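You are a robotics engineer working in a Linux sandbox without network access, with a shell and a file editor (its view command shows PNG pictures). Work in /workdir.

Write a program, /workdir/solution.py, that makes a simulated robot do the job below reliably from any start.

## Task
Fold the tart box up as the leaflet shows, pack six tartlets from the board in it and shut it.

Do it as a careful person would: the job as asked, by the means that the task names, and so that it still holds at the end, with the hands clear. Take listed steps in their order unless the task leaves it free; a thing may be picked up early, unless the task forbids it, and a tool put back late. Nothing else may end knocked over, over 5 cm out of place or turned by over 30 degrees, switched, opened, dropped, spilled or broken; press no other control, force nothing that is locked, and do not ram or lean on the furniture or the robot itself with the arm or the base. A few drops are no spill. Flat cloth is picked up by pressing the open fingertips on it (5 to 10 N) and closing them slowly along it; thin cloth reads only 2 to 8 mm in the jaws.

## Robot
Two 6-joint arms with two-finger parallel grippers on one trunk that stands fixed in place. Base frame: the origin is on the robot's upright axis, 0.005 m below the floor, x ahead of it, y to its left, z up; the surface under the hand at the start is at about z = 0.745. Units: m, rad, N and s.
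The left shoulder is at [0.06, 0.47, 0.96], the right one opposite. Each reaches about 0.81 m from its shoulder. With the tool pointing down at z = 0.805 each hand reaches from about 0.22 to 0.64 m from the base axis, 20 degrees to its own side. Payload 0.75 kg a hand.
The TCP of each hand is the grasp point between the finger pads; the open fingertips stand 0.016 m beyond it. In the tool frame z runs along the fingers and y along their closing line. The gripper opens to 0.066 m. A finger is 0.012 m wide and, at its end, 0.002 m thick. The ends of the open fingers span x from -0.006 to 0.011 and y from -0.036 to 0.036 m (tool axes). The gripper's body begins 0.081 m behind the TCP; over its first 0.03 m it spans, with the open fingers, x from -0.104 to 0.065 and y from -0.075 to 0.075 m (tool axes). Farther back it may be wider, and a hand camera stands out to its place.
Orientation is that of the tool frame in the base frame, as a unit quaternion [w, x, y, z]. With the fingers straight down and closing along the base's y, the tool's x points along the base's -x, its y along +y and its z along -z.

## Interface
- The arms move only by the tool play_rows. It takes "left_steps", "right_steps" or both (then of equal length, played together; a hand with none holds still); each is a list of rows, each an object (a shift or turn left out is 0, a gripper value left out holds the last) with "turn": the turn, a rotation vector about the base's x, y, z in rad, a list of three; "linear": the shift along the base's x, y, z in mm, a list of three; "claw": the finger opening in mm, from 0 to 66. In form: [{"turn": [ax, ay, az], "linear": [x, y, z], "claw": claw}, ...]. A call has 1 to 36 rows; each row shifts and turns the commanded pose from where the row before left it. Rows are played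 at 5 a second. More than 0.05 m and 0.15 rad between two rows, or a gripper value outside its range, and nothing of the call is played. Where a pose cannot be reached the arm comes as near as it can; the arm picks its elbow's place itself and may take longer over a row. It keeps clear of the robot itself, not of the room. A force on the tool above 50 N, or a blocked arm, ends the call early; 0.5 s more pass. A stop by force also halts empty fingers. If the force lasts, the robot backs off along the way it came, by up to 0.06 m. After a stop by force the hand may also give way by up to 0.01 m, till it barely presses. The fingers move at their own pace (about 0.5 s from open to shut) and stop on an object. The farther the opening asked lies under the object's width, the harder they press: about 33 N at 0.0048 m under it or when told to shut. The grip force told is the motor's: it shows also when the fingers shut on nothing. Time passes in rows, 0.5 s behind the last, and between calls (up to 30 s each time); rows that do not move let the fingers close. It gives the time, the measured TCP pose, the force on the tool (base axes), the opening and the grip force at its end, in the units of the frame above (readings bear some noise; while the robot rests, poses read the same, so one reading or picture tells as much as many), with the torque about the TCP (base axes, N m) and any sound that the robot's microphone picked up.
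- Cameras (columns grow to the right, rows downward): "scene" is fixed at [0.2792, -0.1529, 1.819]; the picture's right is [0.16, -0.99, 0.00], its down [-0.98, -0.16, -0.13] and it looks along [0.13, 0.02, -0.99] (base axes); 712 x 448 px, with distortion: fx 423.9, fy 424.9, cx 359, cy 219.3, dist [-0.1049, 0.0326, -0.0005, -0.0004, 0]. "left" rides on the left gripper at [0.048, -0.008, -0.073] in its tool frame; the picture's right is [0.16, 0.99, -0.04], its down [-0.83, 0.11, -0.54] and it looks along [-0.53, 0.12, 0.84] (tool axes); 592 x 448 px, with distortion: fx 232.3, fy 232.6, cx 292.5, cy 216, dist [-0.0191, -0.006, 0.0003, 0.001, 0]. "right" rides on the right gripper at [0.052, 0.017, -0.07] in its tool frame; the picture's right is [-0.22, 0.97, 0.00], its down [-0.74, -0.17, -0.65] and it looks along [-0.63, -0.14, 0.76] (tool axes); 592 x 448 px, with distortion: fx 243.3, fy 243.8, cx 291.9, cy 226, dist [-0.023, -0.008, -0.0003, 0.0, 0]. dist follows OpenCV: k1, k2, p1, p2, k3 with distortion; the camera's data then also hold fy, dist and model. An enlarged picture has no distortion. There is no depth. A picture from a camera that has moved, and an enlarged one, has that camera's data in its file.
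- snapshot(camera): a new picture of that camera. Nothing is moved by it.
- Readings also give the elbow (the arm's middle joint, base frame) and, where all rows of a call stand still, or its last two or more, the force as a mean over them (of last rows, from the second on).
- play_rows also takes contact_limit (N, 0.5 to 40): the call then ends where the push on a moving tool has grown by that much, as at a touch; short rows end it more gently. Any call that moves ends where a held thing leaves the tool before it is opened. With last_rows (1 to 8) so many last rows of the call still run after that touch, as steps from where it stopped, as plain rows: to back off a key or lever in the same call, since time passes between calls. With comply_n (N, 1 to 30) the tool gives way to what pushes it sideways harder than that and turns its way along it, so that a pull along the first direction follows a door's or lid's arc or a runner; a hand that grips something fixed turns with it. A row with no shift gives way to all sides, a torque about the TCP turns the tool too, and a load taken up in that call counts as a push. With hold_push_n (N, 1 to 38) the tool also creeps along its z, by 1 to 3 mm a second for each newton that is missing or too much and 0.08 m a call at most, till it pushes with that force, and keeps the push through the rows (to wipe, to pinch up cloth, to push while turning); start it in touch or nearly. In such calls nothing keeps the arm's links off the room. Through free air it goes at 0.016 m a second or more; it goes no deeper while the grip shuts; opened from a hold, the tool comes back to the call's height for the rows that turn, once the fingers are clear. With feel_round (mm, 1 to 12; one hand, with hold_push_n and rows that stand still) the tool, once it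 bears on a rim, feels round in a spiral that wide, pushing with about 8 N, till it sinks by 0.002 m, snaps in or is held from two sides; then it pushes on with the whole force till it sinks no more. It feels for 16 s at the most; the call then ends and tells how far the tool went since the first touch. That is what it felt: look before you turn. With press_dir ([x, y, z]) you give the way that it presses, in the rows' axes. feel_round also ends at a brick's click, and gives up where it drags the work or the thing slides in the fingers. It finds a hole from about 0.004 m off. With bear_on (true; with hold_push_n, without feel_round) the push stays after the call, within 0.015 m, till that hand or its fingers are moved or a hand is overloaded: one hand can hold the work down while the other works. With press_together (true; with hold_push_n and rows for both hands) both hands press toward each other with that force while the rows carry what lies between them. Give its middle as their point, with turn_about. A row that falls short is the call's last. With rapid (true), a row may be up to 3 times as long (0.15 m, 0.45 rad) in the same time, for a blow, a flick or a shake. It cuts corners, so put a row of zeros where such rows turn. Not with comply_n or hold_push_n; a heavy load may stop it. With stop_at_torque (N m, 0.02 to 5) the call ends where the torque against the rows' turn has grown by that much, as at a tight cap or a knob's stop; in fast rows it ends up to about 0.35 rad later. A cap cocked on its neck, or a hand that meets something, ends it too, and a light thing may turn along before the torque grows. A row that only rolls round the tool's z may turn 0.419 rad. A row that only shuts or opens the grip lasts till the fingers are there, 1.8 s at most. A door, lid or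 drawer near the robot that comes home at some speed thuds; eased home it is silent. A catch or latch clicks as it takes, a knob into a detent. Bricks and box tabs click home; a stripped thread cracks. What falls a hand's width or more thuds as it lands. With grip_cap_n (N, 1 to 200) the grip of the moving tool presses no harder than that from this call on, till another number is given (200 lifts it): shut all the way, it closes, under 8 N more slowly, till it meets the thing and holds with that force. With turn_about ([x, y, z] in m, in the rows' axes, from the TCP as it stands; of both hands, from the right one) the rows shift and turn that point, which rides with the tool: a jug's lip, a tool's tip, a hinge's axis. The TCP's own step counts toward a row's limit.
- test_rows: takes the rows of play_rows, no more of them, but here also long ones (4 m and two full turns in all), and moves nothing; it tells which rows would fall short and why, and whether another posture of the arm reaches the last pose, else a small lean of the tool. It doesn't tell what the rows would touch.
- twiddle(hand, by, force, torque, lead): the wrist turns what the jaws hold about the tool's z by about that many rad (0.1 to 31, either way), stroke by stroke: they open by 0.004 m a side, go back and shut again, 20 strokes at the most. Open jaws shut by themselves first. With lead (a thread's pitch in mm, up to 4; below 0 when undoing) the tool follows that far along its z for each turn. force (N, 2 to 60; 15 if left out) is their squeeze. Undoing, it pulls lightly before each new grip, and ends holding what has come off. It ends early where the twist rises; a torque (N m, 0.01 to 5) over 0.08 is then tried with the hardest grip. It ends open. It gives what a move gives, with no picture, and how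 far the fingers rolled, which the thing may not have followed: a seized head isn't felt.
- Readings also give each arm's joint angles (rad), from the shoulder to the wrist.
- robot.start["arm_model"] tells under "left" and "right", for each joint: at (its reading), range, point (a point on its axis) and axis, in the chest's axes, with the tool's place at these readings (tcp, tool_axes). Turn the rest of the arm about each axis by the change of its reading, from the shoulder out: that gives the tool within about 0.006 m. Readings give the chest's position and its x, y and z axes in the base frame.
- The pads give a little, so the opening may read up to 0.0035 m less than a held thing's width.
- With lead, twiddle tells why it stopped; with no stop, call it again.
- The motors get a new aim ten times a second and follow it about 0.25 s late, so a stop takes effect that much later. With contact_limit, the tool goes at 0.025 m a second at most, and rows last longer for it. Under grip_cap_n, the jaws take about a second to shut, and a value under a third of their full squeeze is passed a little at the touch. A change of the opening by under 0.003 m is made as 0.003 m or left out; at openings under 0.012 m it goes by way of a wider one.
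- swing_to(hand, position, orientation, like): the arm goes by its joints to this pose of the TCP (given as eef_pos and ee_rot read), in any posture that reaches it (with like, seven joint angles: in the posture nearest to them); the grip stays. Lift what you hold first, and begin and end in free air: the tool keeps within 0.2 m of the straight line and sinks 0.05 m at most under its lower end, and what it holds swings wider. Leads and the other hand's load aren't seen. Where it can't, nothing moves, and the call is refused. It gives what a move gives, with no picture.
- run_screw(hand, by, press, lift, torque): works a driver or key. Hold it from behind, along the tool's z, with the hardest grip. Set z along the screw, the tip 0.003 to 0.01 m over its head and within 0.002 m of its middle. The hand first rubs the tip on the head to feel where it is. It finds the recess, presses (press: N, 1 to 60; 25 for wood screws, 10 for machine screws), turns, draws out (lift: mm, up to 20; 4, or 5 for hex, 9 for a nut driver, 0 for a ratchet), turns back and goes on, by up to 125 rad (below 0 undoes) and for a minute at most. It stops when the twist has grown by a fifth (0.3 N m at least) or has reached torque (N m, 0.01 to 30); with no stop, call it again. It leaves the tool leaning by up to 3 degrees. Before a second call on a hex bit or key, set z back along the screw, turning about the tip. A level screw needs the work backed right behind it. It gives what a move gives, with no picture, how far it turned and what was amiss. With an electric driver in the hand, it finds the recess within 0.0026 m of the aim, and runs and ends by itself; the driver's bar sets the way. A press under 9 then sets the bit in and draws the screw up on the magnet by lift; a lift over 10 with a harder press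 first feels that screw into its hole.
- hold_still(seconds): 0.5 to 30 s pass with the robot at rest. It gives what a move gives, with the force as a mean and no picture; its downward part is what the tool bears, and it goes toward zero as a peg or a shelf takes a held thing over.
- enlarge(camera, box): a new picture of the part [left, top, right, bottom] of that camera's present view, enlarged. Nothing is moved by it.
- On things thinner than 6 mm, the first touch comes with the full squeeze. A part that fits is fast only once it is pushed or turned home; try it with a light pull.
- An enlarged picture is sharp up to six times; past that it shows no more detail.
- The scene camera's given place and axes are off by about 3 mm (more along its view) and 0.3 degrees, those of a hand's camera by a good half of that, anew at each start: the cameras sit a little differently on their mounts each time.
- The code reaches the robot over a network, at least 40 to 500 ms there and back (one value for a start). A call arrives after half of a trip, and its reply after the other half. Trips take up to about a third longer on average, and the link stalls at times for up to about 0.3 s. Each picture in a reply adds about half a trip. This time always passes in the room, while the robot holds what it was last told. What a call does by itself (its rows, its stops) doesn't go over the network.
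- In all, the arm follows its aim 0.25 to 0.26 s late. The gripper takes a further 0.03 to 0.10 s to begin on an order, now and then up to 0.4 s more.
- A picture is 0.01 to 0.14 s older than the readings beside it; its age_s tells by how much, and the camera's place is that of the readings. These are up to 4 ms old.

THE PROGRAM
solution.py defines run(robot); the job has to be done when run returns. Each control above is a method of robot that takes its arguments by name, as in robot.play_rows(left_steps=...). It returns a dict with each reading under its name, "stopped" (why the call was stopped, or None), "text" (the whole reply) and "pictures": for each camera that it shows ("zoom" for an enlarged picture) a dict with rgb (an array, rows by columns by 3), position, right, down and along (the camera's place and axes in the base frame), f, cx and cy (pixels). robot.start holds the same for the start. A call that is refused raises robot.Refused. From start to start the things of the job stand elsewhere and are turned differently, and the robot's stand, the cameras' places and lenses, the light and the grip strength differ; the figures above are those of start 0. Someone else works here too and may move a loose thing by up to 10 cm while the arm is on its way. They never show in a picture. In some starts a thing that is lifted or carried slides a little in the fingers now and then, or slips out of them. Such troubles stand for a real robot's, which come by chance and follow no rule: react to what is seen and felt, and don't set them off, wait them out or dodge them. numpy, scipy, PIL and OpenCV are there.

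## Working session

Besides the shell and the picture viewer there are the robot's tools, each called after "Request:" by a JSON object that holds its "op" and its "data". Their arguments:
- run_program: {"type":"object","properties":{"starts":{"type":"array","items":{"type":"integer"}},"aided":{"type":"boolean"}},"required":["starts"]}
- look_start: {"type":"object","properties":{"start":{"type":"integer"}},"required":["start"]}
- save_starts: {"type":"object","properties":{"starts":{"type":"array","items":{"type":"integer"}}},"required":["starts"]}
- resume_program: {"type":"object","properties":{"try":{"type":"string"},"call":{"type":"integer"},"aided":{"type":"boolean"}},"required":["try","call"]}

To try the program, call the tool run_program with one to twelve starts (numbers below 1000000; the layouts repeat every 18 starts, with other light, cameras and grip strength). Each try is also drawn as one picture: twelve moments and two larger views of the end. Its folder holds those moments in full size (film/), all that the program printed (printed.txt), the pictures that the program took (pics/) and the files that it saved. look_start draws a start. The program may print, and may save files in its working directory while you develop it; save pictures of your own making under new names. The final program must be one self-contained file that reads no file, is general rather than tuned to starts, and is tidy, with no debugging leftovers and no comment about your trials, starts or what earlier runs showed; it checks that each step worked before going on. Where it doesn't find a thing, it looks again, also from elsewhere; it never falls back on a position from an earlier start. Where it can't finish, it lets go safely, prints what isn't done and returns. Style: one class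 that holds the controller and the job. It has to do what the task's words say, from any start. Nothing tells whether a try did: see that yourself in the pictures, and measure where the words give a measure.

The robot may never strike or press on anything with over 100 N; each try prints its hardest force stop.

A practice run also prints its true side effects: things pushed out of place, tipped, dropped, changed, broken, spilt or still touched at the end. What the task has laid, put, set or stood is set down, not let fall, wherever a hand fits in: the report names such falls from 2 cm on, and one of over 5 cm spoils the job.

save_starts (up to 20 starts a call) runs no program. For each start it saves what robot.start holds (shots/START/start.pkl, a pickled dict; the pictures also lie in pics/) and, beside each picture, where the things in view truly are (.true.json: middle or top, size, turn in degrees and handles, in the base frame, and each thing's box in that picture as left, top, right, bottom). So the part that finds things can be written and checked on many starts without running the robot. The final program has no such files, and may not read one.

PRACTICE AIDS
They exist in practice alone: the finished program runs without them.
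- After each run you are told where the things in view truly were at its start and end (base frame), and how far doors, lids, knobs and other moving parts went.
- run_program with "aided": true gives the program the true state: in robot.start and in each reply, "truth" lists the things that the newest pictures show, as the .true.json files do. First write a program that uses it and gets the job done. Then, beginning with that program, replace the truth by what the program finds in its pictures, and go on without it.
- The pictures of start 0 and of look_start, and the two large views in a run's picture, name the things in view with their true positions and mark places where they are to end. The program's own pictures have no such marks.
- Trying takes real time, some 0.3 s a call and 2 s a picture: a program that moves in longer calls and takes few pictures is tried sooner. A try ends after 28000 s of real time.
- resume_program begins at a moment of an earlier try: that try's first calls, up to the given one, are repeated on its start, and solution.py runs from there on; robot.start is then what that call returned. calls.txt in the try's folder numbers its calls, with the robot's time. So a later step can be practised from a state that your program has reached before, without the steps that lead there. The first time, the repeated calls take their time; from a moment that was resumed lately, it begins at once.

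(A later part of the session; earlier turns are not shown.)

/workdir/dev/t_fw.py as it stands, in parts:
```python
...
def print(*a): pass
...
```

View /tmp/m.png

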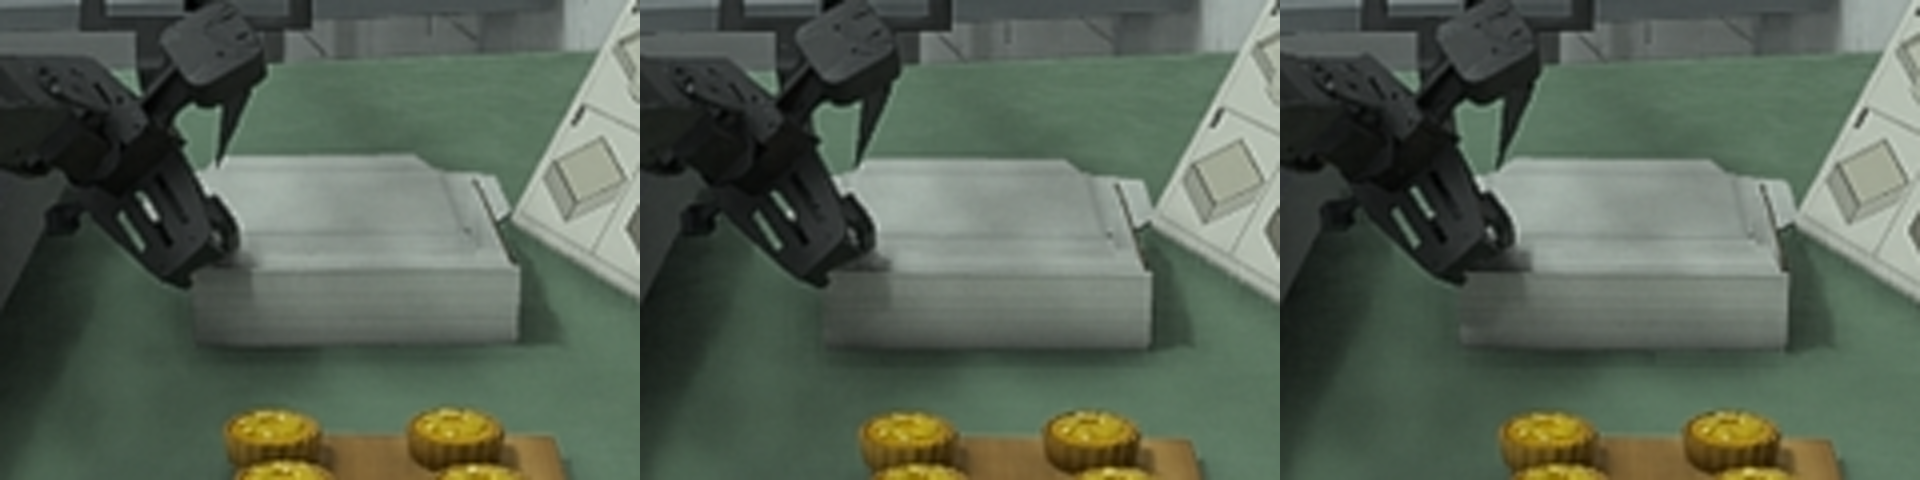

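```bash
cd /workdir && cat src/b_vis.py; grep -n "still_folded\|eye\[2\]\|close_up" src/*.py; cat dev/rst.py; cat dev/off.py; cat mk.sh
```

```text
def project(picture, points):
    """Pixels of points given in the camera's own axes."""
    depth = np.maximum(points[..., 2], 1)
    x, y = points[..., 0] / depth, points[..., 1] / depth
    k = picture.get("dist", np.zeros(5))
    r2 = np.minimum(x * x + y * y, 4)
    radial = 1 + r2 * (k[0] + r2 * (k[1] + r2 * k[4]))
    x, y = (x * radial + 2 * k[2] * x * y + k[3] * (r2 + 2 * x * x),
            y * radial + 2 * k[3] * x * y + k[2] * (r2 + 2 * y * y))
    return np.stack([picture["cx"] + picture["f"] * x, picture["cy"] + picture.get("fy", picture["f"]) * y], -1)


def sample(image, pixels):
    pixels = pixels.astype(np.float32)
    return cv2.remap(image, pixels[..., 0], pixels[..., 1], cv2.INTER_LINEAR)


def greenness(colours):
    return np.log((colours[..., 1] + 8) / (colours[..., 0] + 8))


def yellowness(colours):
    return (colours[..., :2].min(-1) - colours[..., 2]) / (colours[..., :2].max(-1) + 20)


def place_points(frames, panel, points):
    axes, shifts = (np.array(column) for column in zip(*frames.values()))
    return np.einsum("nij,nj->ni", axes[panel], points) + shifts[panel]


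def meets_box(frames, eye, rays):
    """Which of the rays from the eye (box frame) meet the box."""
    hit = np.zeros(len(rays), bool)
    for name, (axes, shift) in frames.items():
        start, _, out = panel_edges(PANELS[name][3])
        origin, ways = (eye - shift) @ axes, rays @ axes
        for level in (0, CARD / 2, CARD):
            at = origin + ways * ((level - origin[2]) / (ways[:, 2] + 1e-9))[:, None]
            hit |= (at @ out.T - (start * out).sum(1) < 0.2).all(1)
    return hit


def match_outline(picture, eye, axes, angles, reach):
    """Look, within `reach` pixels of the box's expected outline, for where card borders on table.

    eye and axes are the camera's, in the box frame. Returns the outline's points (panel, flat place), the pixels and
    normals found for them, and how many points that should have shown were missed.
    """
    frames = panel_frames(angles)
    turned = np.array([frame[0] for frame in frames.values()])[RIM_PANEL]
    middle = place_points(frames, RIM_PANEL, RIM_POINT)
    out = np.einsum("nij,nj->ni", turned, RIM_OUT)
    across = unit(np.cross(middle - eye, np.cross(out, turned[:, :, 2])))
    across *= np.sign((across * out).sum(1))[:, None]
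    flat = RIM_POINT + Z * CARD / 2 * np.sign((across * turned[:, :, 2]).sum(1))[:, None]
    rays = place_points(frames, RIM_PANEL, flat) - eye
    far = np.linalg.norm(rays, axis=1)[:, None]
    pixel = project(picture, rays @ axes)
    height, width = picture["rgb"].shape[:2]
    keep = (rays @ axes[:, 2] > 0.5 * far[:, 0]) & (pixel > 4).all(1) & (pixel < (width - 5, height - 5)).all(1)
    for step in (2, 5):
        keep[keep] = ~meets_box(frames, eye, (rays + across * far * step / picture["f"])[keep])
    if keep.sum() < 5:
        return None
    tangent = unit(project(picture, (rays + np.cross(out, turned[:, :, 2])) @ axes) - pixel)
    normal = np.c_[tangent[:, 1], -tangent[:, 0]]
    normal *= np.sign(((project(picture, (rays + across) @ axes) - pixel) * normal).sum(1))[:, None]
    pixel, normal = pixel[keep], normal[keep]

    steps = np.arange(-reach - 4, reach + 4.1, 0.5)
    colours = sample(picture["smooth"], pixel[:, None] + normal[:, None] * steps[:, None])
    band = cv2.blur(colours, (5, 1))
    inner, outer = band[:, 2:-14], band[:, 14:-2]
    level = np.percentile(colours[..., 1], 90)
    rise = greenness(outer) - greenness(inner)
    valid = (rise > 0.07) & (inner[..., 1] > 0.42 * level) & (inner[..., 0] > 0.8 * outer[..., 0]) & (outer[..., 1] > 0.25 * level)
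    if valid.any():
        valid &= greenness(inner) > np.median(greenness(inner)[valid]) - 0.13
    white = cv2.GaussianBlur(colours[..., 0] - 0.5 * colours[..., 1], (5, 1), 1)
    fall = (white[:, 6:-10] - white[:, 10:-6]) / (inner[..., 1] + 20)
    best = np.clip((fall * valid).argmax(1), 1, fall.shape[1] - 2)
    rows = np.arange(len(best))
    a, b, c = fall[rows, best - 1], fall[rows, best], fall[rows, best + 1]
    found = valid[rows, best] & (b >= np.maximum(a, c)) & (b > 0.02)
    offset = steps[best + 8] + 0.25 * (a - c) / np.minimum(a - 2 * b + c, -1e-9)
    missed = ~found & (colours[:, len(steps) // 2 - 8:len(steps) // 2 + 9, 1].min(1) > 0.42 * level)
    return dict(panel=RIM_PANEL[keep][found], flat=flat[keep][found], normal=normal[found],
                pixel=(pixel + normal * offset[:, None])[found], missed=missed.sum())


def outline_errors(picture, eye, axes, angles, match):
    points = place_points(panel_frames(angles), match["panel"], match["flat"])
    return ((project(picture, (points - eye) @ axes) - match["pixel"]) * match["normal"]).sum(1)


def fit_outline(pictures, model, start, spread, reaches, prior=None):
    """Adjust parameters till the box's outline fits the pictures.

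    model(parameters, picture) gives the camera's place and axes in the box frame, and the crease angles. `spread` is
    how far each parameter may be from `prior`. Returns the parameters, and how many outline points fit and don't.
    """
    x = np.array(start, float)
    prior = x.copy() if prior is None else prior
    for reach in reaches:
        matches = [(picture, match_outline(picture, *model(x, picture), reach)) for picture in pictures]
        matches = [(picture, match) for picture, match in matches if match]

        def errors(p):
            return np.concatenate([[]] + [outline_errors(picture, *model(p, picture), match) for picture, match in matches])

        error = errors(x)
        slope = np.array([(errors(x + step * 1e-3) - error) * 1e3 for step in np.diag(spread)]).T
        for scale in (reach, reach / 2, reach / 3, reach / 4):
            weight = 1 / (1 + (error / scale) ** 2) ** 2 / max(1, reach / 4) ** 2
            normal_matrix = slope.T @ (slope * weight[:, None]) + np.eye(len(x))
            change = -np.linalg.solve(normal_matrix, slope.T @ (weight * error) + (x - prior) / spread)
            x, error = x + change * spread, error + slope @ change
    close = abs(errors(x)) < 1.5
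    return x, close.sum(), (~close).sum() + sum(match["missed"] for _, match in matches)
src/c_ctl.py:353:            shadow, nearness = self.shadow(arm)[:, :2], (eye[2] - arm[:, 2]) / (eye[2] - self.table)
src/d_see.py:15:    def close_up(self, places, margin):
src/d_see.py:20:        margin *= whole["f"] / (eye[2] - self.table)
src/d_see.py:36:        return eye + (points - eye) * (eye[2] - self.table) / np.maximum(eye[2] - points[:, 2:], 1)
src/d_see.py:96:                picture = self.close_up(self.box_outline(), 25) if enlarged else self.picture("scene")
src/d_see.py:184:            pictures = [self.close_up(self.box_outline(), 40)] + [self.picture(hand) for hand in hands]
src/d_see.py:208:        width = int(4 * picture["f"] / eye[2]) * 2 + 1
src/d_see.py:227:    def still_folded(self, creases, sprung, folded=(90,) * 7, trust=0.04):
src/d_see.py:236:        picture = self.close_up(np.r_[middle, middle + Z * 130], 170)
src/g_front.py:96:        if not self.still_folded({"front wall": 4, "wall top": 8}, (0, 15)):
src/g_front.py:167:        if self.angles["front wall"] < 20 or not self.still_folded(FRONT_ANGLES, FRONT_SPRUNG):
src/i_pack.py:22:        return np.c_[found + (found - eye[:2]) * ((floor - feet) / (eye[2] - self.table))[:, None], feet]
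src/i_pack.py:28:                yield self.close_up(np.c_[area, np.full(len(area), self.table)], margin), BOARD, area, margin
src/j_shut.py:90:        if not self.still_folded(LID_ANGLES, LID_ESCAPED, (90, 80, 98), trust=0.1):
src/j_shut.py:109:        showing = self.find_tartlets(self.close_up(np.r_[middle, middle + Z * 130], 170), CARD, middle, 100)
src/j_shut.py:110:        return len(showing) < 2 and self.still_folded(LID_ANGLES, LID_SPRUNG)
# python3 dev/rst.py run start lastscenepic call stage x y yaw : state for resume from the pictures of a final run
exec(open('/workdir/dev/off.py').read())
import zlib
run,start,last,call,stage=sys.argv[1:6]; d=f'/workdir/runs/{run}_start{start}/'; r=Fake(start); j=TartBoxJob(r)
fs=sorted(glob.glob(d+'pics/*.png'))[3:]; mounts={h:j.picture(h,r.start)['mount'] for h in HANDS}
def load(f):
    p=json.load(open(f[:-4]+'.json')); p['rgb']=cv2.imread(f)[...,::-1].copy(); cam=f[:-4].split('_')[-1]
    p=j.picture('scene',{'pictures':{'scene':p}})
    if cam in HANDS:
        eye,ax=p['mount']; tool=ax@mounts[cam][1].T; p.update(camera=cam,mount=mounts[cam],motors=inverse(cam,eye-tool@mounts[cam][0],tool))
    return p
it=iter([load(f) for f in fs[:3]]); P=j.picture; j.picture=lambda *a:next(it); j.close_up=lambda *a:next(it); j.find_blank(); j.picture=P
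for h,n in (('left',8),('right',6)):
    ps=[load(f) for f in [f for f in fs if f.endswith(h+'.png')][:n]]
    j.errors[h],g,b=fit_outline(ps,lambda e,p:(*j.seen_from_box(j.camera(p,e)),{}),np.zeros(15),ARM_ERRORS,(40,30,20,12,6,3,3),np.zeros(15)); print(j.errors[h],g,b)
j.box=vec(*map(float,sys.argv[6:9])); j.angles.update(dict.fromkeys(CREASES,90.0)); j.angles.update({'back wall':28,'lid':0,'lid flap':62})
k=fs.index(d+'pics/%s_scene.png'%last); z=load(fs[k-1]); x,g,b=j.fit_box([z],{'back wall':4}); print(x,g,b); j.box=x[:3]; j.angles['back wall']=x[3]; j.map_table(load(fs[k])); j.filled[:]=True
st={k:v for k,v in j.__dict__.items() if k in('errors','table','box','angles','heights','support','board','filled','parking')}; st['heights']=st['heights'].round()
open(d+f'state_{stage}.pkl','wb').write(zlib.compress(pickle.dumps({**st,'n':int(call),'stage':stage,'rebuilt':True})))
import pickle,glob,time,json,sys
for _f in sorted(glob.glob('/workdir/src/[a-w]_*.py')): globals().setdefault('_src',[]).append(open(_f).read())
open('/tmp/all.py','w').write(''.join(_src)); exec(compile(''.join(_src),'/tmp/all.py','exec'))
np.set_printoptions(suppress=True,linewidth=200,precision=2)
class Fake:
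    def __init__(s,i):
        s.start=pickle.load(open(f'/workdir/shots/{i}/start.pkl','rb')); T=json.load(open(f'/workdir/shots/{i}/pics/000_scene.true.json')); s.T=T if isinstance(T,list) else T['things']
        b=[t for t in s.T if t['name']=='tart box'][0]; s.box=vec(b['centre'][0]*1000,b['centre'][1]*1000,b['yaw']); s.table=b['foot_top_z'][0]*1000
#!/bin/bash
# usage: mk.sh exp.py [run-number mark]   (dev build; with run+mark embeds the saved state for resume_program)
cd /workdir; cat src/[a-w]_*.py dev/harness.py $1 > solution.py
if [ -n "$2" ]; then python3 - <<P >> solution.py
import zlib,glob,pickle,sys
d=sorted(glob.glob('runs/$2*'))[0]; b=open(d+'/state_$3.pkl','rb').read(); print('STATE=%r'%b); print(d,pickle.loads(zlib.decompress(b))['n'],file=sys.stderr)
P
fi
python3 -m py_compile solution.py
```

```bash
cd /workdir && cat src/j_shut.py src/h_back.py; cat dev/harness.py; cat dev/x10.py; ls dev
```

```text
    # ---- Shutting

    def lengthwise(self, hold, place, lean, gap=0.0, finger=0, push=(0, 0), speed=10):
        """The front (-1) or rear (1) fingertip at a place (y, z) over the box's middle line, the hand leaning backwards."""
        sense, aside = hold
        along = (-Y * sin(lean) - Z * cos(lean)) * cos(aside) + X * sin(aside)
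        return dict(self.at(vec(0, *place), along, (Y * cos(lean) - Z * sin(lean)) * sense, gap, finger=finger * sense, speed=speed,
                            push=vec(0, *push)), hold=hold, lean=lean)

    def backing(self, hold):
        """The left hand's way from the lid to behind the back wall."""
        return [self.lengthwise(hold, (y, z), lean) for y, z, lean in ((10, 120, 45), (112, 75, 25), (106, 28, 10), (94, 28, 10))]

    def pressing_lid(self, hold, above, span=110, gap=0):
        return self.lengthwise(hold, on_lid(above, span), 45, gap, -1, -2 * vec(sin(above), cos(above)))

    def lid_under_finger(self):
        """How many degrees from shut the left fingertip holds the lid, and how far from its crease."""
        (origin, axes), (tcp, tool), wall = self.box_frame(), self.wanted["left"], self.angles["back wall"]
        _, y, z = (tcp + tool @ vec(3, 0, 16) - origin) @ axes - vec(0, 88.3 + 47.8 * cos(wall), 3.3 + 47.8 * sin(wall))
        return bearing((-y, z)), np.hypot(y, z)

    def lower_lid(self):
        """The right hand holds the box while the left swings the back wall up and the lid over."""
        def swing(hold):
            under = (383, 60, 24), (343, 30, 24), (243, 50, 24), (223, 54, 36), (203, 58, 48), (183, 62, 60), (163, 60, 66), (135, 57, 66)
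            over = (84, 75, 50), (76, 95, 30), (67, 110, 10), (58, 110, 0), (49, 110, 0), (28, 110, 0)
            return [self.lengthwise(hold, (y, z), 45, gap, 1) for y, z, gap in under] + [self.pressing_lid(hold, *step) for step in over]

        grip = self.hold_box()
        self.look()
        way = self.best_ways(left=[swing(hold) + self.backing(hold) for hold in LID_HOLDS])[:-5]
        hold = way[0]["hold"]
        self.follow("left", way, within=3)
        self.release_box(grip)
        self.angles["back wall"] = 90
        # A box that slides ahead leaves its back wall leaning. The finger then presses lower, but on the same spot, or it would drag the box.
        for above in (25, 21, 18):
            self.move([self.pressing_lid(hold, above, self.lid_under_finger()[1])] * 2)
            self.angles.update({"back wall": 90, "lid": 90 - above})
            self.look(LID_ANGLES)
            if self.angles["back wall"] > 86:
                break
        return hold

    def cornering(self, hold, lean, place, push=0.0, depth=29):
        """One fingertip on the lid's flap, `depth` below the other one, which keeps the lid down."""
        return self.lengthwise(hold, place, lean, depth / sin(24 - lean) - 2, -1, (push, -2), speed=4)

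    def tuck_lid_flap(self, behind, span, fold):
        """The right hand takes the lid over by its front crease and folds the flap in, while the left backs the box.

        The left hand ends on the lid again. Returns whether the flap went in.
        """
        def right(*place, **more):
            return self.cornering(way[0]["hold"], way[0]["lean"], *place, **more)

        def left(push=0.0):
            return self.lengthwise(behind, (94, 28), 10, push=(-push, 0), speed=4)

        def hand_back(above):
            self.move(self.backing(behind)[2:0:-1] + [self.lengthwise(behind, on_lid(above + by, 105), 35) for by in (15, 0)])

        self.angles["back wall"] = 90
        self.angles["lid"] = 90 - self.lid_under_finger()[0]
        self.look({"lid": 6, "lid flap": 8})
        way = self.best_ways(right=[[self.cornering((sense, aside), lean, on_lid_flap(above, 62), depth=35) for above in (50, 40, 25, 12)]
                                    for sense in (1, -1) for aside in (0, 12, 24) for lean in (-32, -39, -45)])
        self.approach("right", [shifted(point, self.box_frame()[1] @ Y * -38, push=np.zeros(3)) for point in way])
        self.look({**LID_ANGLES, "lid flap": 15}, ["right"])
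        flap, ajar = np.clip(self.angles["lid flap"], 55, 72), self.lid_under_finger()[0]
        print("ajar", self.lid_under_finger())  # DEV
        self.settle("right", [right(on_lid_flap(ajar + 11, flap), depth=32)], 2.5)
        self.move(right=[right(on_lid_flap(ajar + higher, flap + farther, span), depth=32) for higher, farther in ((4.5, 0), (-0.5, 0), (-1.5, 16))])
        self.move(self.backing(behind))
        # Only the flap's spring keeps the lid shut, so it is folded no farther than it takes to clear the wall.
        push = 1.5
        for above, angle in [(24, 86), (24, 96)] + [(above, fold) for above in (24, 24, 20, 16, 13, 10.5)]:
            self.move([left(push / 2)], [right(on_lid_flap(above, angle, span), push)])
            _, short, low = self.lag("right") - self.lag("left") * Y
            print("tuck", round(push, 1), self.lag("right") - self.lag("left"))  # DEV
            push = max(push + 0.35 * short, 0)
            if push > 8 or low < -7:
                self.move([left()], [right(on_lid_flap(24, 86, span), depth=35)])
                hand_back(22)
                self.move(right=[right((y, 112), depth=50) for y in (-90, -125)])
                return False
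        self.move([left()], [right((y, 53), push) for y, push in ((-77, 2), (-78, 0))])
        if not self.still_folded(LID_ANGLES, LID_ESCAPED, (90, 80, 98), trust=0.1):
            raise Trouble("the lid has slipped from under the finger")
        self.look({**LID_ANGLES, "lid flap": 25})
        hand_back(7)
        self.move(right=[right((-86, 64)), dict(right((-125, 105)), speed=15)])
        return True

    def press_lid(self, behind):
        """Press the lid all the way home, unless it is blocked high up; if it is only level, it comes up again."""
        for above, push in (6, 3), (3, 3), (0, 3), (-3, 4), (-4, 7), (-4, 11):
            self.move([self.lengthwise(behind, on_lid(above, 110), 35, push=(-push / 3, -push), speed=4)] * 2)
            ajar = self.tip_height("left") - on_lid(0, 110)[1]
            if ajar > 18 or (push > 5 and ajar < -2):
                break
        self.move([self.lengthwise(behind, on_lid(above, 110), 35, speed=3) for above in (0, 8)])

    def lid_is_shut(self):
        middle = self.box_frame()[0][None]
        self.angles.update(zip(LID_ANGLES, LID_SPRUNG))
        showing = self.find_tartlets(self.close_up(np.r_[middle, middle + Z * 130], 170), CARD, middle, 100)
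        return len(showing) < 2 and self.still_folded(LID_ANGLES, LID_SPRUNG)

    def shut_lid(self):
        if self.angles["lid"] > 20 and self.lid_is_shut():
            way = self.best_ways(left=[[self.lengthwise(hold, on_lid(above, 105), 35) for above in (40, 18)] for hold in LID_HOLDS])
            self.follow("left", way)
            behind = way[0]["hold"]
        else:
            self.look(dict.fromkeys(LID_ANGLES, 12))
            behind = self.lower_lid()
            if not any(self.tuck_lid_flap(behind, span, fold) for span, fold in ((25, 106), (21, 110), (27, 114))):
                raise Trouble("the lid's flap won't go in behind the front wall")
        self.press_lid(behind)
        self.park(*HANDS)
        self.call("hold_still", seconds=5)
        if not self.lid_is_shut():
            raise Trouble("the lid springs open")

    # ---- The back and the lid

    def astride(self, name, angles, place, along, sense):
        """The fingertips shut on a panel. The place and the way they point are given as on the flat blank."""
        axes, shift = panel_frames(angles)[name]
        return self.at(axes @ vec(*place, CARD / 2) + shift, axes @ along, axes[:, 2] * sense, 0)

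    def hold_box(self):
        """The right hand takes the near side by its front end, with its bulk turned away from the lid."""
        grips = [self.astride("left side", {"left side": 89}, (-130.5, -46), X * cos(lean) + Y * sin(lean), sense)
                 for sense in (1, -1) for lean in (35, 40)]
        way = self.best_ways(right=[taking(grip, 30) + [dict(grip, push=-Z * 12)] for grip in grips if grip["axes"][2, 0] > 0])
        self.follow("right", [dict(way[1], tcp=way[1]["tcp"] + Z * 45)] + way[1:])
        return way[-1]

    def release_box(self, grip):
        away = self.box_frame()[1] @ vec(-3, -16, 22)
        self.move(right=[backed(grip, 0, claw) for claw in (0, 30, 30)] + [dict(backed(grip, 0, 30), tcp=grip["tcp"] + away * k) for k in (1, (4, 4, 1))])

    def fold_back_ears(self, *names):
        """One finger pushes each ear round and squeezes it against its side, which the other finger backs."""
        def squeezing(sign, sense, lean):
            steps = [(-18, 38, 32), (-18, 38, 32), (8, 36, 18), (22, 27, 16), (30, 12, 16), (33, -5, 16), (31, -18, 14), (25, -27, 10),
                     (17, -32, 6), (11, -34, 4), (7, -35, 3), (7, -35, 3)]
            steps += steps[:3:-1] + [(30, 12, 16)]
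            return [self.at(vec(sign * (96.5 - inside), 83.3 + behind, 28 if 0 < k < len(steps) - 1 else 75), Y * -sin(lean) - Z * cos(lean),
                            X * sense, inside + outside - 2, finger=-sign * sense, speed=9) for k, (inside, behind, outside) in enumerate(steps)]

        grip = self.hold_box()
        self.look()
        for name in names:
            sign = PANELS[PANELS[name][0]][1][0]
            self.follow("left", self.best_ways(left=[squeezing(sign, sense, lean) for sense in (1, -1) for lean in (0, 12)]))
            self.angles[name] = 90
        self.release_box(grip)

    def fold_lid_wing(self, name):
        self.carry(name)
        self.raise_flap(name, 28)
        self.bend(self.flap(name), 174)

    def fold_lid_flap(self, name):
        """Fold the flap just so far that it can be tucked in."""
        for end in (122, 130, 138):
            self.raise_flap(name, 28)
            if self.angles[name] > 57:
                return
            self.bend(self.flap(name), end)

    def raise_back_wall(self, name):
        """The right hand tips the box; the left gets a finger under the lid and swings it up, which creases the back wall."""
        def sweep(sense, lean, aside):
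            steps = [(262, 80), (246, 9), (196, 9)] + [(194 * cos(a), 194 * sin(a)) for a in (*range(12, 93, 10), 96, *range(90, 29, -10))]
            return [self.at(vec(0, 86.5 + s, z), about(Z, aside) @ vec(0, -sin(lean), -cos(lean)), Y * sense, 64, finger=sense, speed=12)
                    for s, z in steps + [(205, 70), (245, 90)]]

        self.carry("back")
        grip = self.hold_box()
        self.look()
        way = self.best_ways(left=[sweep(sense, lean, aside) for sense in (1, -1) for lean in (40, 45) for aside in (0, 15, 30)])
        self.move(right=[self.tipped(grip, -Y * 88, 8)])
        self.follow("left", way[:3])
        if self.lag("left")[1] < -7:
            self.move(way[1::-1])
            self.move(right=[backed(grip, 0, 0)])
            raise Trouble("the finger doesn't get under the lid")
        self.move(right=[backed(grip, 0, 0), grip])
        self.move(way[3:])
        self.angles[name] = 28
        self.release_box(grip)

    def fold_back(self):
        self.carry("back")
        self.insist(self.fold_back_ears, 86, "left back ear", "right back ear")
        self.mark("be")  # DEV
        for side in ("right", "left"):
            self.insist(self.fold_lid_wing, 88, side + " lid wing")
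        self.insist(self.fold_lid_flap, 45, "lid flap")
        self.mark("flat")  # DEV
        self.insist(self.raise_back_wall, 12, "back wall")


import zlib, pickle, builtins, traceback, time
np.set_printoptions(suppress=True, linewidth=200, precision=1)
_f=open('out.txt','w')
def print(*a): builtins.print(*a,file=_f,flush=True)
_s=lambda a,k=1:'('+' '.join('%.*f'%(k,x) for x in a)+')'
_n=lambda n:''.join(w[0] for w in n.split())
class Dev(TartBoxJob):
    def __init__(s,robot):
        s.n=0; s.T={}; s.log=[]; s.tips={h:0 for h in HANDS}; s.shown={}; s.t0=None; s.quiet=False; s.looking=None; s.take(robot.start); super().__init__(robot)
    def take(s,r):
        for t in r.get('truth',[]):
            if t['name']!='tartlet': s.T[t['name'].replace('tart box ','')]=t
        N={t['name']:t for t in r.get('truth',[])}
        if 'tart box lid' in N and 'tart box' in N and 'tart box back wall' not in N:
            b=N['tart box']; d=(np.array(N['tart box lid']['pivot'])-b['centre'])*1000@about(Z,b['yaw']); s.T['back wall']=dict(now=bearing((d[1]-86.5,d[2]-b['tilt']*1.5))-b['tilt'])
        if 'truth' in r: s.fresh=[t['name'].replace('tart box ','') for t in r['truth']]; s.tarts=[t for t in r['truth'] if t['name']=='tartlet']
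    def call(s,c,**k):
        s.n+=1; r=super().call(c,**k); s.take(r)
        if c!='snapshot' and c!='enlarge':
            extra=[l for l in r['text'].split('\n') if not l.startswith(('time','left_','right_','chest','left joints','right joints','stops so far','head pan'))]
            if extra: print('  !!',[e[:200] for e in extra])
        return r
    def tbox(s):
        b=s.T['tart box']; t=vec(b['centre'][0]*1000,b['centre'][1]*1000,b['yaw'])
        if s.t0 is None: s.t0=s.box-t
        return t+s.t0
    def truth(s):
        if not s.T: return ''
        d=s.tbox()-s.box; now={'box':(_s(np.r_[d[:2]@about(Z,s.box[2])[:2,:2],d[2]],0) if abs(d).max()>1.6 else '0')+('tilt%g'%s.T['tart box']['tilt'] if s.T['tart box']['tilt'] else '')}
        now.update({_n(n):'%.0f'%(round(t['now'])+0.) for n,t in s.T.items() if 'now' in t})
        o=' '.join('%s=%s'%kv for kv in now.items() if s.shown.get(kv[0],'0')!=kv[1]); s.shown=now; return o
    def sync(s,box=True):
        s.angles.update({n:t['now'] for n,t in s.T.items() if n in s.angles})
        if box: s.box=s.tbox()
    def move(s,left=(),right=(),**k):
        import sys; fr=sys._getframe(1); n=s.n
        while fr.f_code.co_name in ('settle','travel','follow'): fr=fr.f_back
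        tag=fr.f_code.co_name; K=SPLIT.get(tag)
        if K and (not len(left) or not len(right)):
            for i in range(0,max(len(left),len(right)),K): s.move1(tag,left[i:i+K],right[i:i+K],**k)
        else: s.move1(tag,left,right,**k)
    def move1(s,tag,left,right,**k):
        n=s.n
        try: super().move(left,right,**k)
        finally:
            for h,w in zip(HANDS,(left,right)):
                if len(w): SERVO.append((s.n,tag,h,s.joints(h,*s.wanted[h]),s.motors(h),s.heading[h].copy(),s.lead[h].copy(),s.push[h],s.reading[h+'_contact_force']))
            o='%d %s:'%(s.n,tag); c,B=s.box_frame()
            for h,w in zip(HANDS,(left,right)):
                if not len(w):
                    if tag in SPLIT and s.push[h].any(): o+=' %sF%s'%(h[0],_s(s.reading[h+'_contact_force']@B,0))
                    continue
                p,R=s.pose(h); g=s.gap(h); sd=np.sign(w[-1]['tip'][1]); tp=lambda k:_s((p+R@vec(3,k*(g/2+1),16)-c)@B)
                o+=' %s%s%s F%s g%.1f/%.0f'%(h[0].upper(),tp(sd),tp(-sd) if sd else '',_s(s.reading[h+'_contact_force']@B,0),g,s.reading[h+'_grip_force'])+(' z%s y%s'%(_s(R[:,2]@B,2),_s(R[:,1]@B,2)) if tag in SPLIT else '')
            if s.n>n and not s.quiet and tag not in QUIET: print(o,s.truth())
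    def picture(s,camera,reply=None):
        p=super().picture(camera,reply)
        if reply is not s.robot.start: s.log.append(dict(n=s.n,pic={k:v for k,v in p.items() if k not in('smooth','rgb')},png=cv2.imencode('.png',p['rgb'])[1],state=s.state(),look=s.looking,motors={h:s.motors(h) for h in HANDS},gaps={h:s.gap(h) for h in HANDS}))
        return p
    def state(s): return pickle.loads(pickle.dumps({k:v for k,v in s.__dict__.items() if not callable(v) and k not in('overview','robot','log','reading','heights','room','support','board')}))
    def close_up(s,*a):
        p=super().close_up(*a)
        if s.looking and AIDED: s.sync(False)
        return p
    def look(s,*a,**k):
        b=s.box.copy(); an=dict(s.angles); s.looking=(s.n,a,k)
        if AIDED: s.sync(False)
        try: r=super().look(*a,**k)
        finally: s.looking=None
        d=s.box-b
        print('%d look'%s.n,_s(np.r_[d[:2]@about(Z,b[2])[:2,:2],d[2]],0),' '.join('%s~%.0f'%(_n(n),s.angles[n]) for n in dict(a[0] if a else ())),'%d/%d'%s.counts,s.truth())
        if AIDED:
            s.sync(False); d=s.tbox()-s.box
            if abs(d).max()>4: s.sync()
        return r
    def find_blank(s):
        super().find_blank()
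        if s.T: s.t0=None; s.tbox()
    def mark(s,name): open('state_%s.pkl'%name,'wb').write(zlib.compress(pickle.dumps({**s.state(),**{k:np.minimum(s.__dict__[k],250).astype(s.__dict__[k].dtype).round() for k in ('heights','support','board') if k in s.__dict__},'stage':name}))); print('== mark',name,s.n,'t=%.0f'%s.reading['time'])
SERVO=[]; SPLIT={}
QUIET={'calibrate','park','hover','hold_down','approach','lift_off','carry','release_box','hold_box','transfer','bring','hover','bend','crease','fold_front_ear','seat_far_ear','fold_back_ears','raise_back_wall'}
STATE=None; AIDED=True
def run(robot):
    extra=not {'scene','zoom'}&set(robot.start.get('pictures',()))
    if extra: robot.start={**robot.start,**robot.hold_still(seconds=0.5),**robot.snapshot(camera='scene')}
    g=Dev(robot)
    if STATE: g.__dict__.update(pickle.loads(zlib.decompress(STATE))); g.__dict__.pop('room',0); g.n+=2*extra; g.take(robot.start); g.overview=g.picture('scene')
    try: exp(g)
    except Trouble as e: print('TROUBLE',e,[f.name for f in traceback.extract_tb(e.__traceback__)])
    except Exception: print(traceback.format_exc()[-700:])
    finally: g.mark('end'); pickle.dump(g.log,open('log.pkl','wb')); pickle.dump(SERVO,open('servo.pkl','wb'))
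AIDED=False; DOUBT=0
QUIET|={'tuck_lid_flap','lower_lid','let_go','roll_front_wall'}
NAMES='cal sides ears front back packed shut'.split()
def exp(g):
    if not STATE: g.wake(*HANDS)
    k=NAMES.index({'be':'front','flat':'front'}.get(g.stage,g.stage))+1 if STATE else 0
    for n,(what,f) in list(zip(NAMES,g.steps()))[k:]:
        if not g.attempt(what,f): print('Not done',n); return
        g.mark(n)
balls.py
dry.py
e1.py
e2.py
e3.py
e4.py
e5.py
e6.py
f1.py
fa.py
harness.py
held.py
held2.py
lay.py
lg.py
lib0.py
lib1.py
lib2.py
lift.py
maps.py
marg.py
marg2.py
names.py
off.py
ov.py
picks.py
plan_plot.py
ps.py
pst.py
rst.py
sight.py
sub.py
sv.py
sysid.py
t_cal.py
t_front.py
t_fw.py
t_held.py
t_lf.py
t_map.py
t_map2.py
t_relay.py
t_ring.py
t_sw.py
t_tart.py
t_views.py
tt.py
vis0.py
x1.py
x10.py
x11.py
x2.py
x3.py
x4.py
x5.py
x6.py
x7.py
x7b.py
x7c.py
x8.py
x9.py
```

```bash
cd /workdir && python3 - <<'EOF'
import glob,re
for f in sorted(glob.glob('runs/1[3-6]*/out.txt')):
    L=open(f).read().split('\n')
    for i,l in enumerate(L):
        if l.startswith('fit (0, 15)'):
            a=list(map(int,l.split()[-2:])); b=list(map(int,L[i+1].split()[-2:]))
            print(f.split('/')[1], a,b, '%.2f %.2f'%(a[0]/(sum(a)+20), b[0]/(sum(b)+20)))
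EOF
cat dev/t_fw.py | head -40; sed -n 340,365p src/c_ctl.py
```

```text
139_start202 [305, 112] [210, 71] 0.70 0.70
139_start207 [164, 116] [233, 71] 0.55 0.72
139_start226 [66, 154] [93, 115] 0.28 0.41
139_start227 [172, 94] [172, 54] 0.60 0.70
139_start228 [24, 83] [104, 50] 0.19 0.60
139_start229 [151, 123] [186, 84] 0.51 0.64
139_start230 [53, 132] [78, 79] 0.26 0.44
139_start231 [77, 127] [118, 79] 0.34 0.54
139_start232 [50, 103] [77, 109] 0.29 0.37
139_start233 [52, 111] [80, 103] 0.28 0.39
139_start234 [42, 98] [71, 98] 0.26 0.38
139_start235 [74, 171] [104, 112] 0.28 0.44
154_start301 [72, 171] [95, 125] 0.27 0.40
154_start303 [196, 122] [209, 60] 0.58 0.72
154_start308 [32, 68] [51, 90] 0.27 0.32
154_start309 [26, 55] [76, 44] 0.26 0.54
154_start312 [43, 80] [61, 72] 0.30 0.40
154_start313 [179, 83] [230, 68] 0.63 0.72
154_start314 [51, 108] [76, 101] 0.28 0.39
154_start315 [53, 128] [75, 89] 0.26 0.41
154_start315 [64, 142] [87, 70] 0.28 0.49
154_start315 [66, 128] [86, 72] 0.31 0.48
154_start316 [66, 166] [90, 123] 0.26 0.39
154_start317 [128, 113] [188, 71] 0.49 0.67
155_start301 [77, 162] [95, 123] 0.30 0.40
155_start309 [26, 57] [85, 48] 0.25 0.56
155_start312 [41, 81] [62, 72] 0.29 0.40
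155_start315 [56, 123] [72, 94] 0.28 0.39
155_start317 [137, 115] [186, 70] 0.50 0.67
155_start318 [25, 78] [87, 47] 0.20 0.56
155_start319 [97, 176] [197, 66] 0.33 0.70
155_start320 [33, 81] [98, 65] 0.25 0.54
155_start321 [80, 135] [115, 79] 0.34 0.54
155_start322 [72, 108] [110, 90] 0.36 0.50
155_start323 [37, 134] [72, 110] 0.19 0.36
155_start324 [167, 162] [236, 97] 0.48 0.67
157_start312 [41, 80] [61, 70] 0.29 0.40
157_start325 [203, 119] [276, 67] 0.59 0.76
157_start326 [24, 77] [97, 52] 0.20 0.57
157_start327 [46, 106] [79, 98] 0.27 0.40
157_start328 [45, 126] [71, 100] 0.24 0.37
157_start329 [83, 153] [114, 96] 0.32 0.50
157_start330 [130, 103] [175, 77] 0.51 0.64
157_start331 [47, 124] [62, 104] 0.25 0.33
157_start332 [41, 102] [69, 102] 0.25 0.36
157_start333 [62, 125] [75, 96] 0.30 0.39
157_start334 [68, 162] [101, 123] 0.27 0.41
157_start335 [103, 52] [145, 31] 0.59 0.74
161_start312 [40, 85] [70, 69] 0.28 0.44
161_start403 [74, 142] [103, 101] 0.31 0.46
161_start405 [60, 122] [151, 83] 0.30 0.59
161_start406 [35, 79] [65, 78] 0.26 0.40
161_start409 [82, 149] [111, 100] 0.33 0.48
161_start411 [50, 127] [55, 103] 0.25 0.31
161_start412 [44, 96] [68, 96] 0.28 0.37
161_start413 [44, 130] [61, 108] 0.23 0.32
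162_start312 [47, 75] [78, 67] 0.33 0.47
162_start330 [134, 99] [180, 72] 0.53 0.66
162_start409 [82, 152] [118, 96] 0.32 0.50
162_start412 [47, 91] [68, 96] 0.30 0.37
162_start413 [48, 121] [67, 104] 0.25 0.35
162_start414 [54, 177] [66, 125] 0.22 0.31
162_start415 [137, 117] [170, 88] 0.50 0.61
162_start416 [34, 67] [106, 57] 0.28 0.58
exec(open('/workdir/dev/ov.py').read())
import builtins
def print(*a): pass
for d in sorted(glob.glob('runs/138*')+glob.glob('runs/136*')):
    L=logs(d[5:]); es=[e for e in L.values() if e['state']['angles']['inner wall']==5 and e['pic']['camera']=='scene']
    for e in es[::2]:
        j,p=job(e); o=[]; j.angles.update({'left side':74,'right side':74,'left front ear':81,'right front ear':81})
        for an in ((90,90),(0,15)):
            j.angles.update(zip(('front wall','wall top'),an)); _,g,b=j.fit_box([p],{'front wall':4,'wall top':8}); o.append(g/(g+b+20))
        builtins.print(d[5:8],d[-3:],'%.2f'%(o[0]-o[1]),end=' | ')
        """Come to rest at the second waypoint of a way, by way of the first."""
        self.lead[hand] = np.outer((1, -1), JOINT_STICTION)
        self.settle(hand, self.route(hand, way[0]) + [dict(way[1], speed=20)], within, grip_cap_n=200)

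    def follow(self, hand, way, within=2.5):
        self.approach(hand, way, within)
        self.move(**{hand: way[2:]})

    def parking_place(self, hand):
        """Where the arm waits without hiding the work from the scene camera."""
        def out_of_view(point):
            tcp, _, _, pivots = forward(hand, self.joints(hand, point["tcp"], point["axes"]))
            arm, eye = np.r_[np.linspace(pivots[2], pivots[3], 4), np.linspace(pivots[3], tcp, 4)], self.camera(self.overview)[0]
            shadow, nearness = self.shadow(arm)[:, :2], (eye[2] - arm[:, 2]) / (eye[2] - self.table)
            return min((np.maximum(WORK_AREA[0] - shadow, shadow - WORK_AREA[1]).max(1) * nearness).min(), 70)

        swivels = [about(Z, degrees) for degrees in PARKING_SWIVELS[hand]]
        return max((waypoint(SHOULDER[hand] + swivel @ vec(250, 0, 20), swivel @ tool_axes(-Z, Y), 66) for swivel in swivels), key=out_of_view)

    def park(self, *hands):
        self.move(**{hand: self.route(hand, self.parking[hand]) for hand in hands if not self.is_parked(hand)})

    def is_parked(self, hand):
        return np.linalg.norm(self.wanted[hand][0] - self.parking[hand]["tcp"]) < 1

    def hover(self, hand, place, closings, height):
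```

Request:
{"op": "save_starts", "data": {"starts": [423]}}

```text
shots/423: start.pkl, pics/000_scene.true.json, pics/000_right.true.json, pics/000_left.true.json
```

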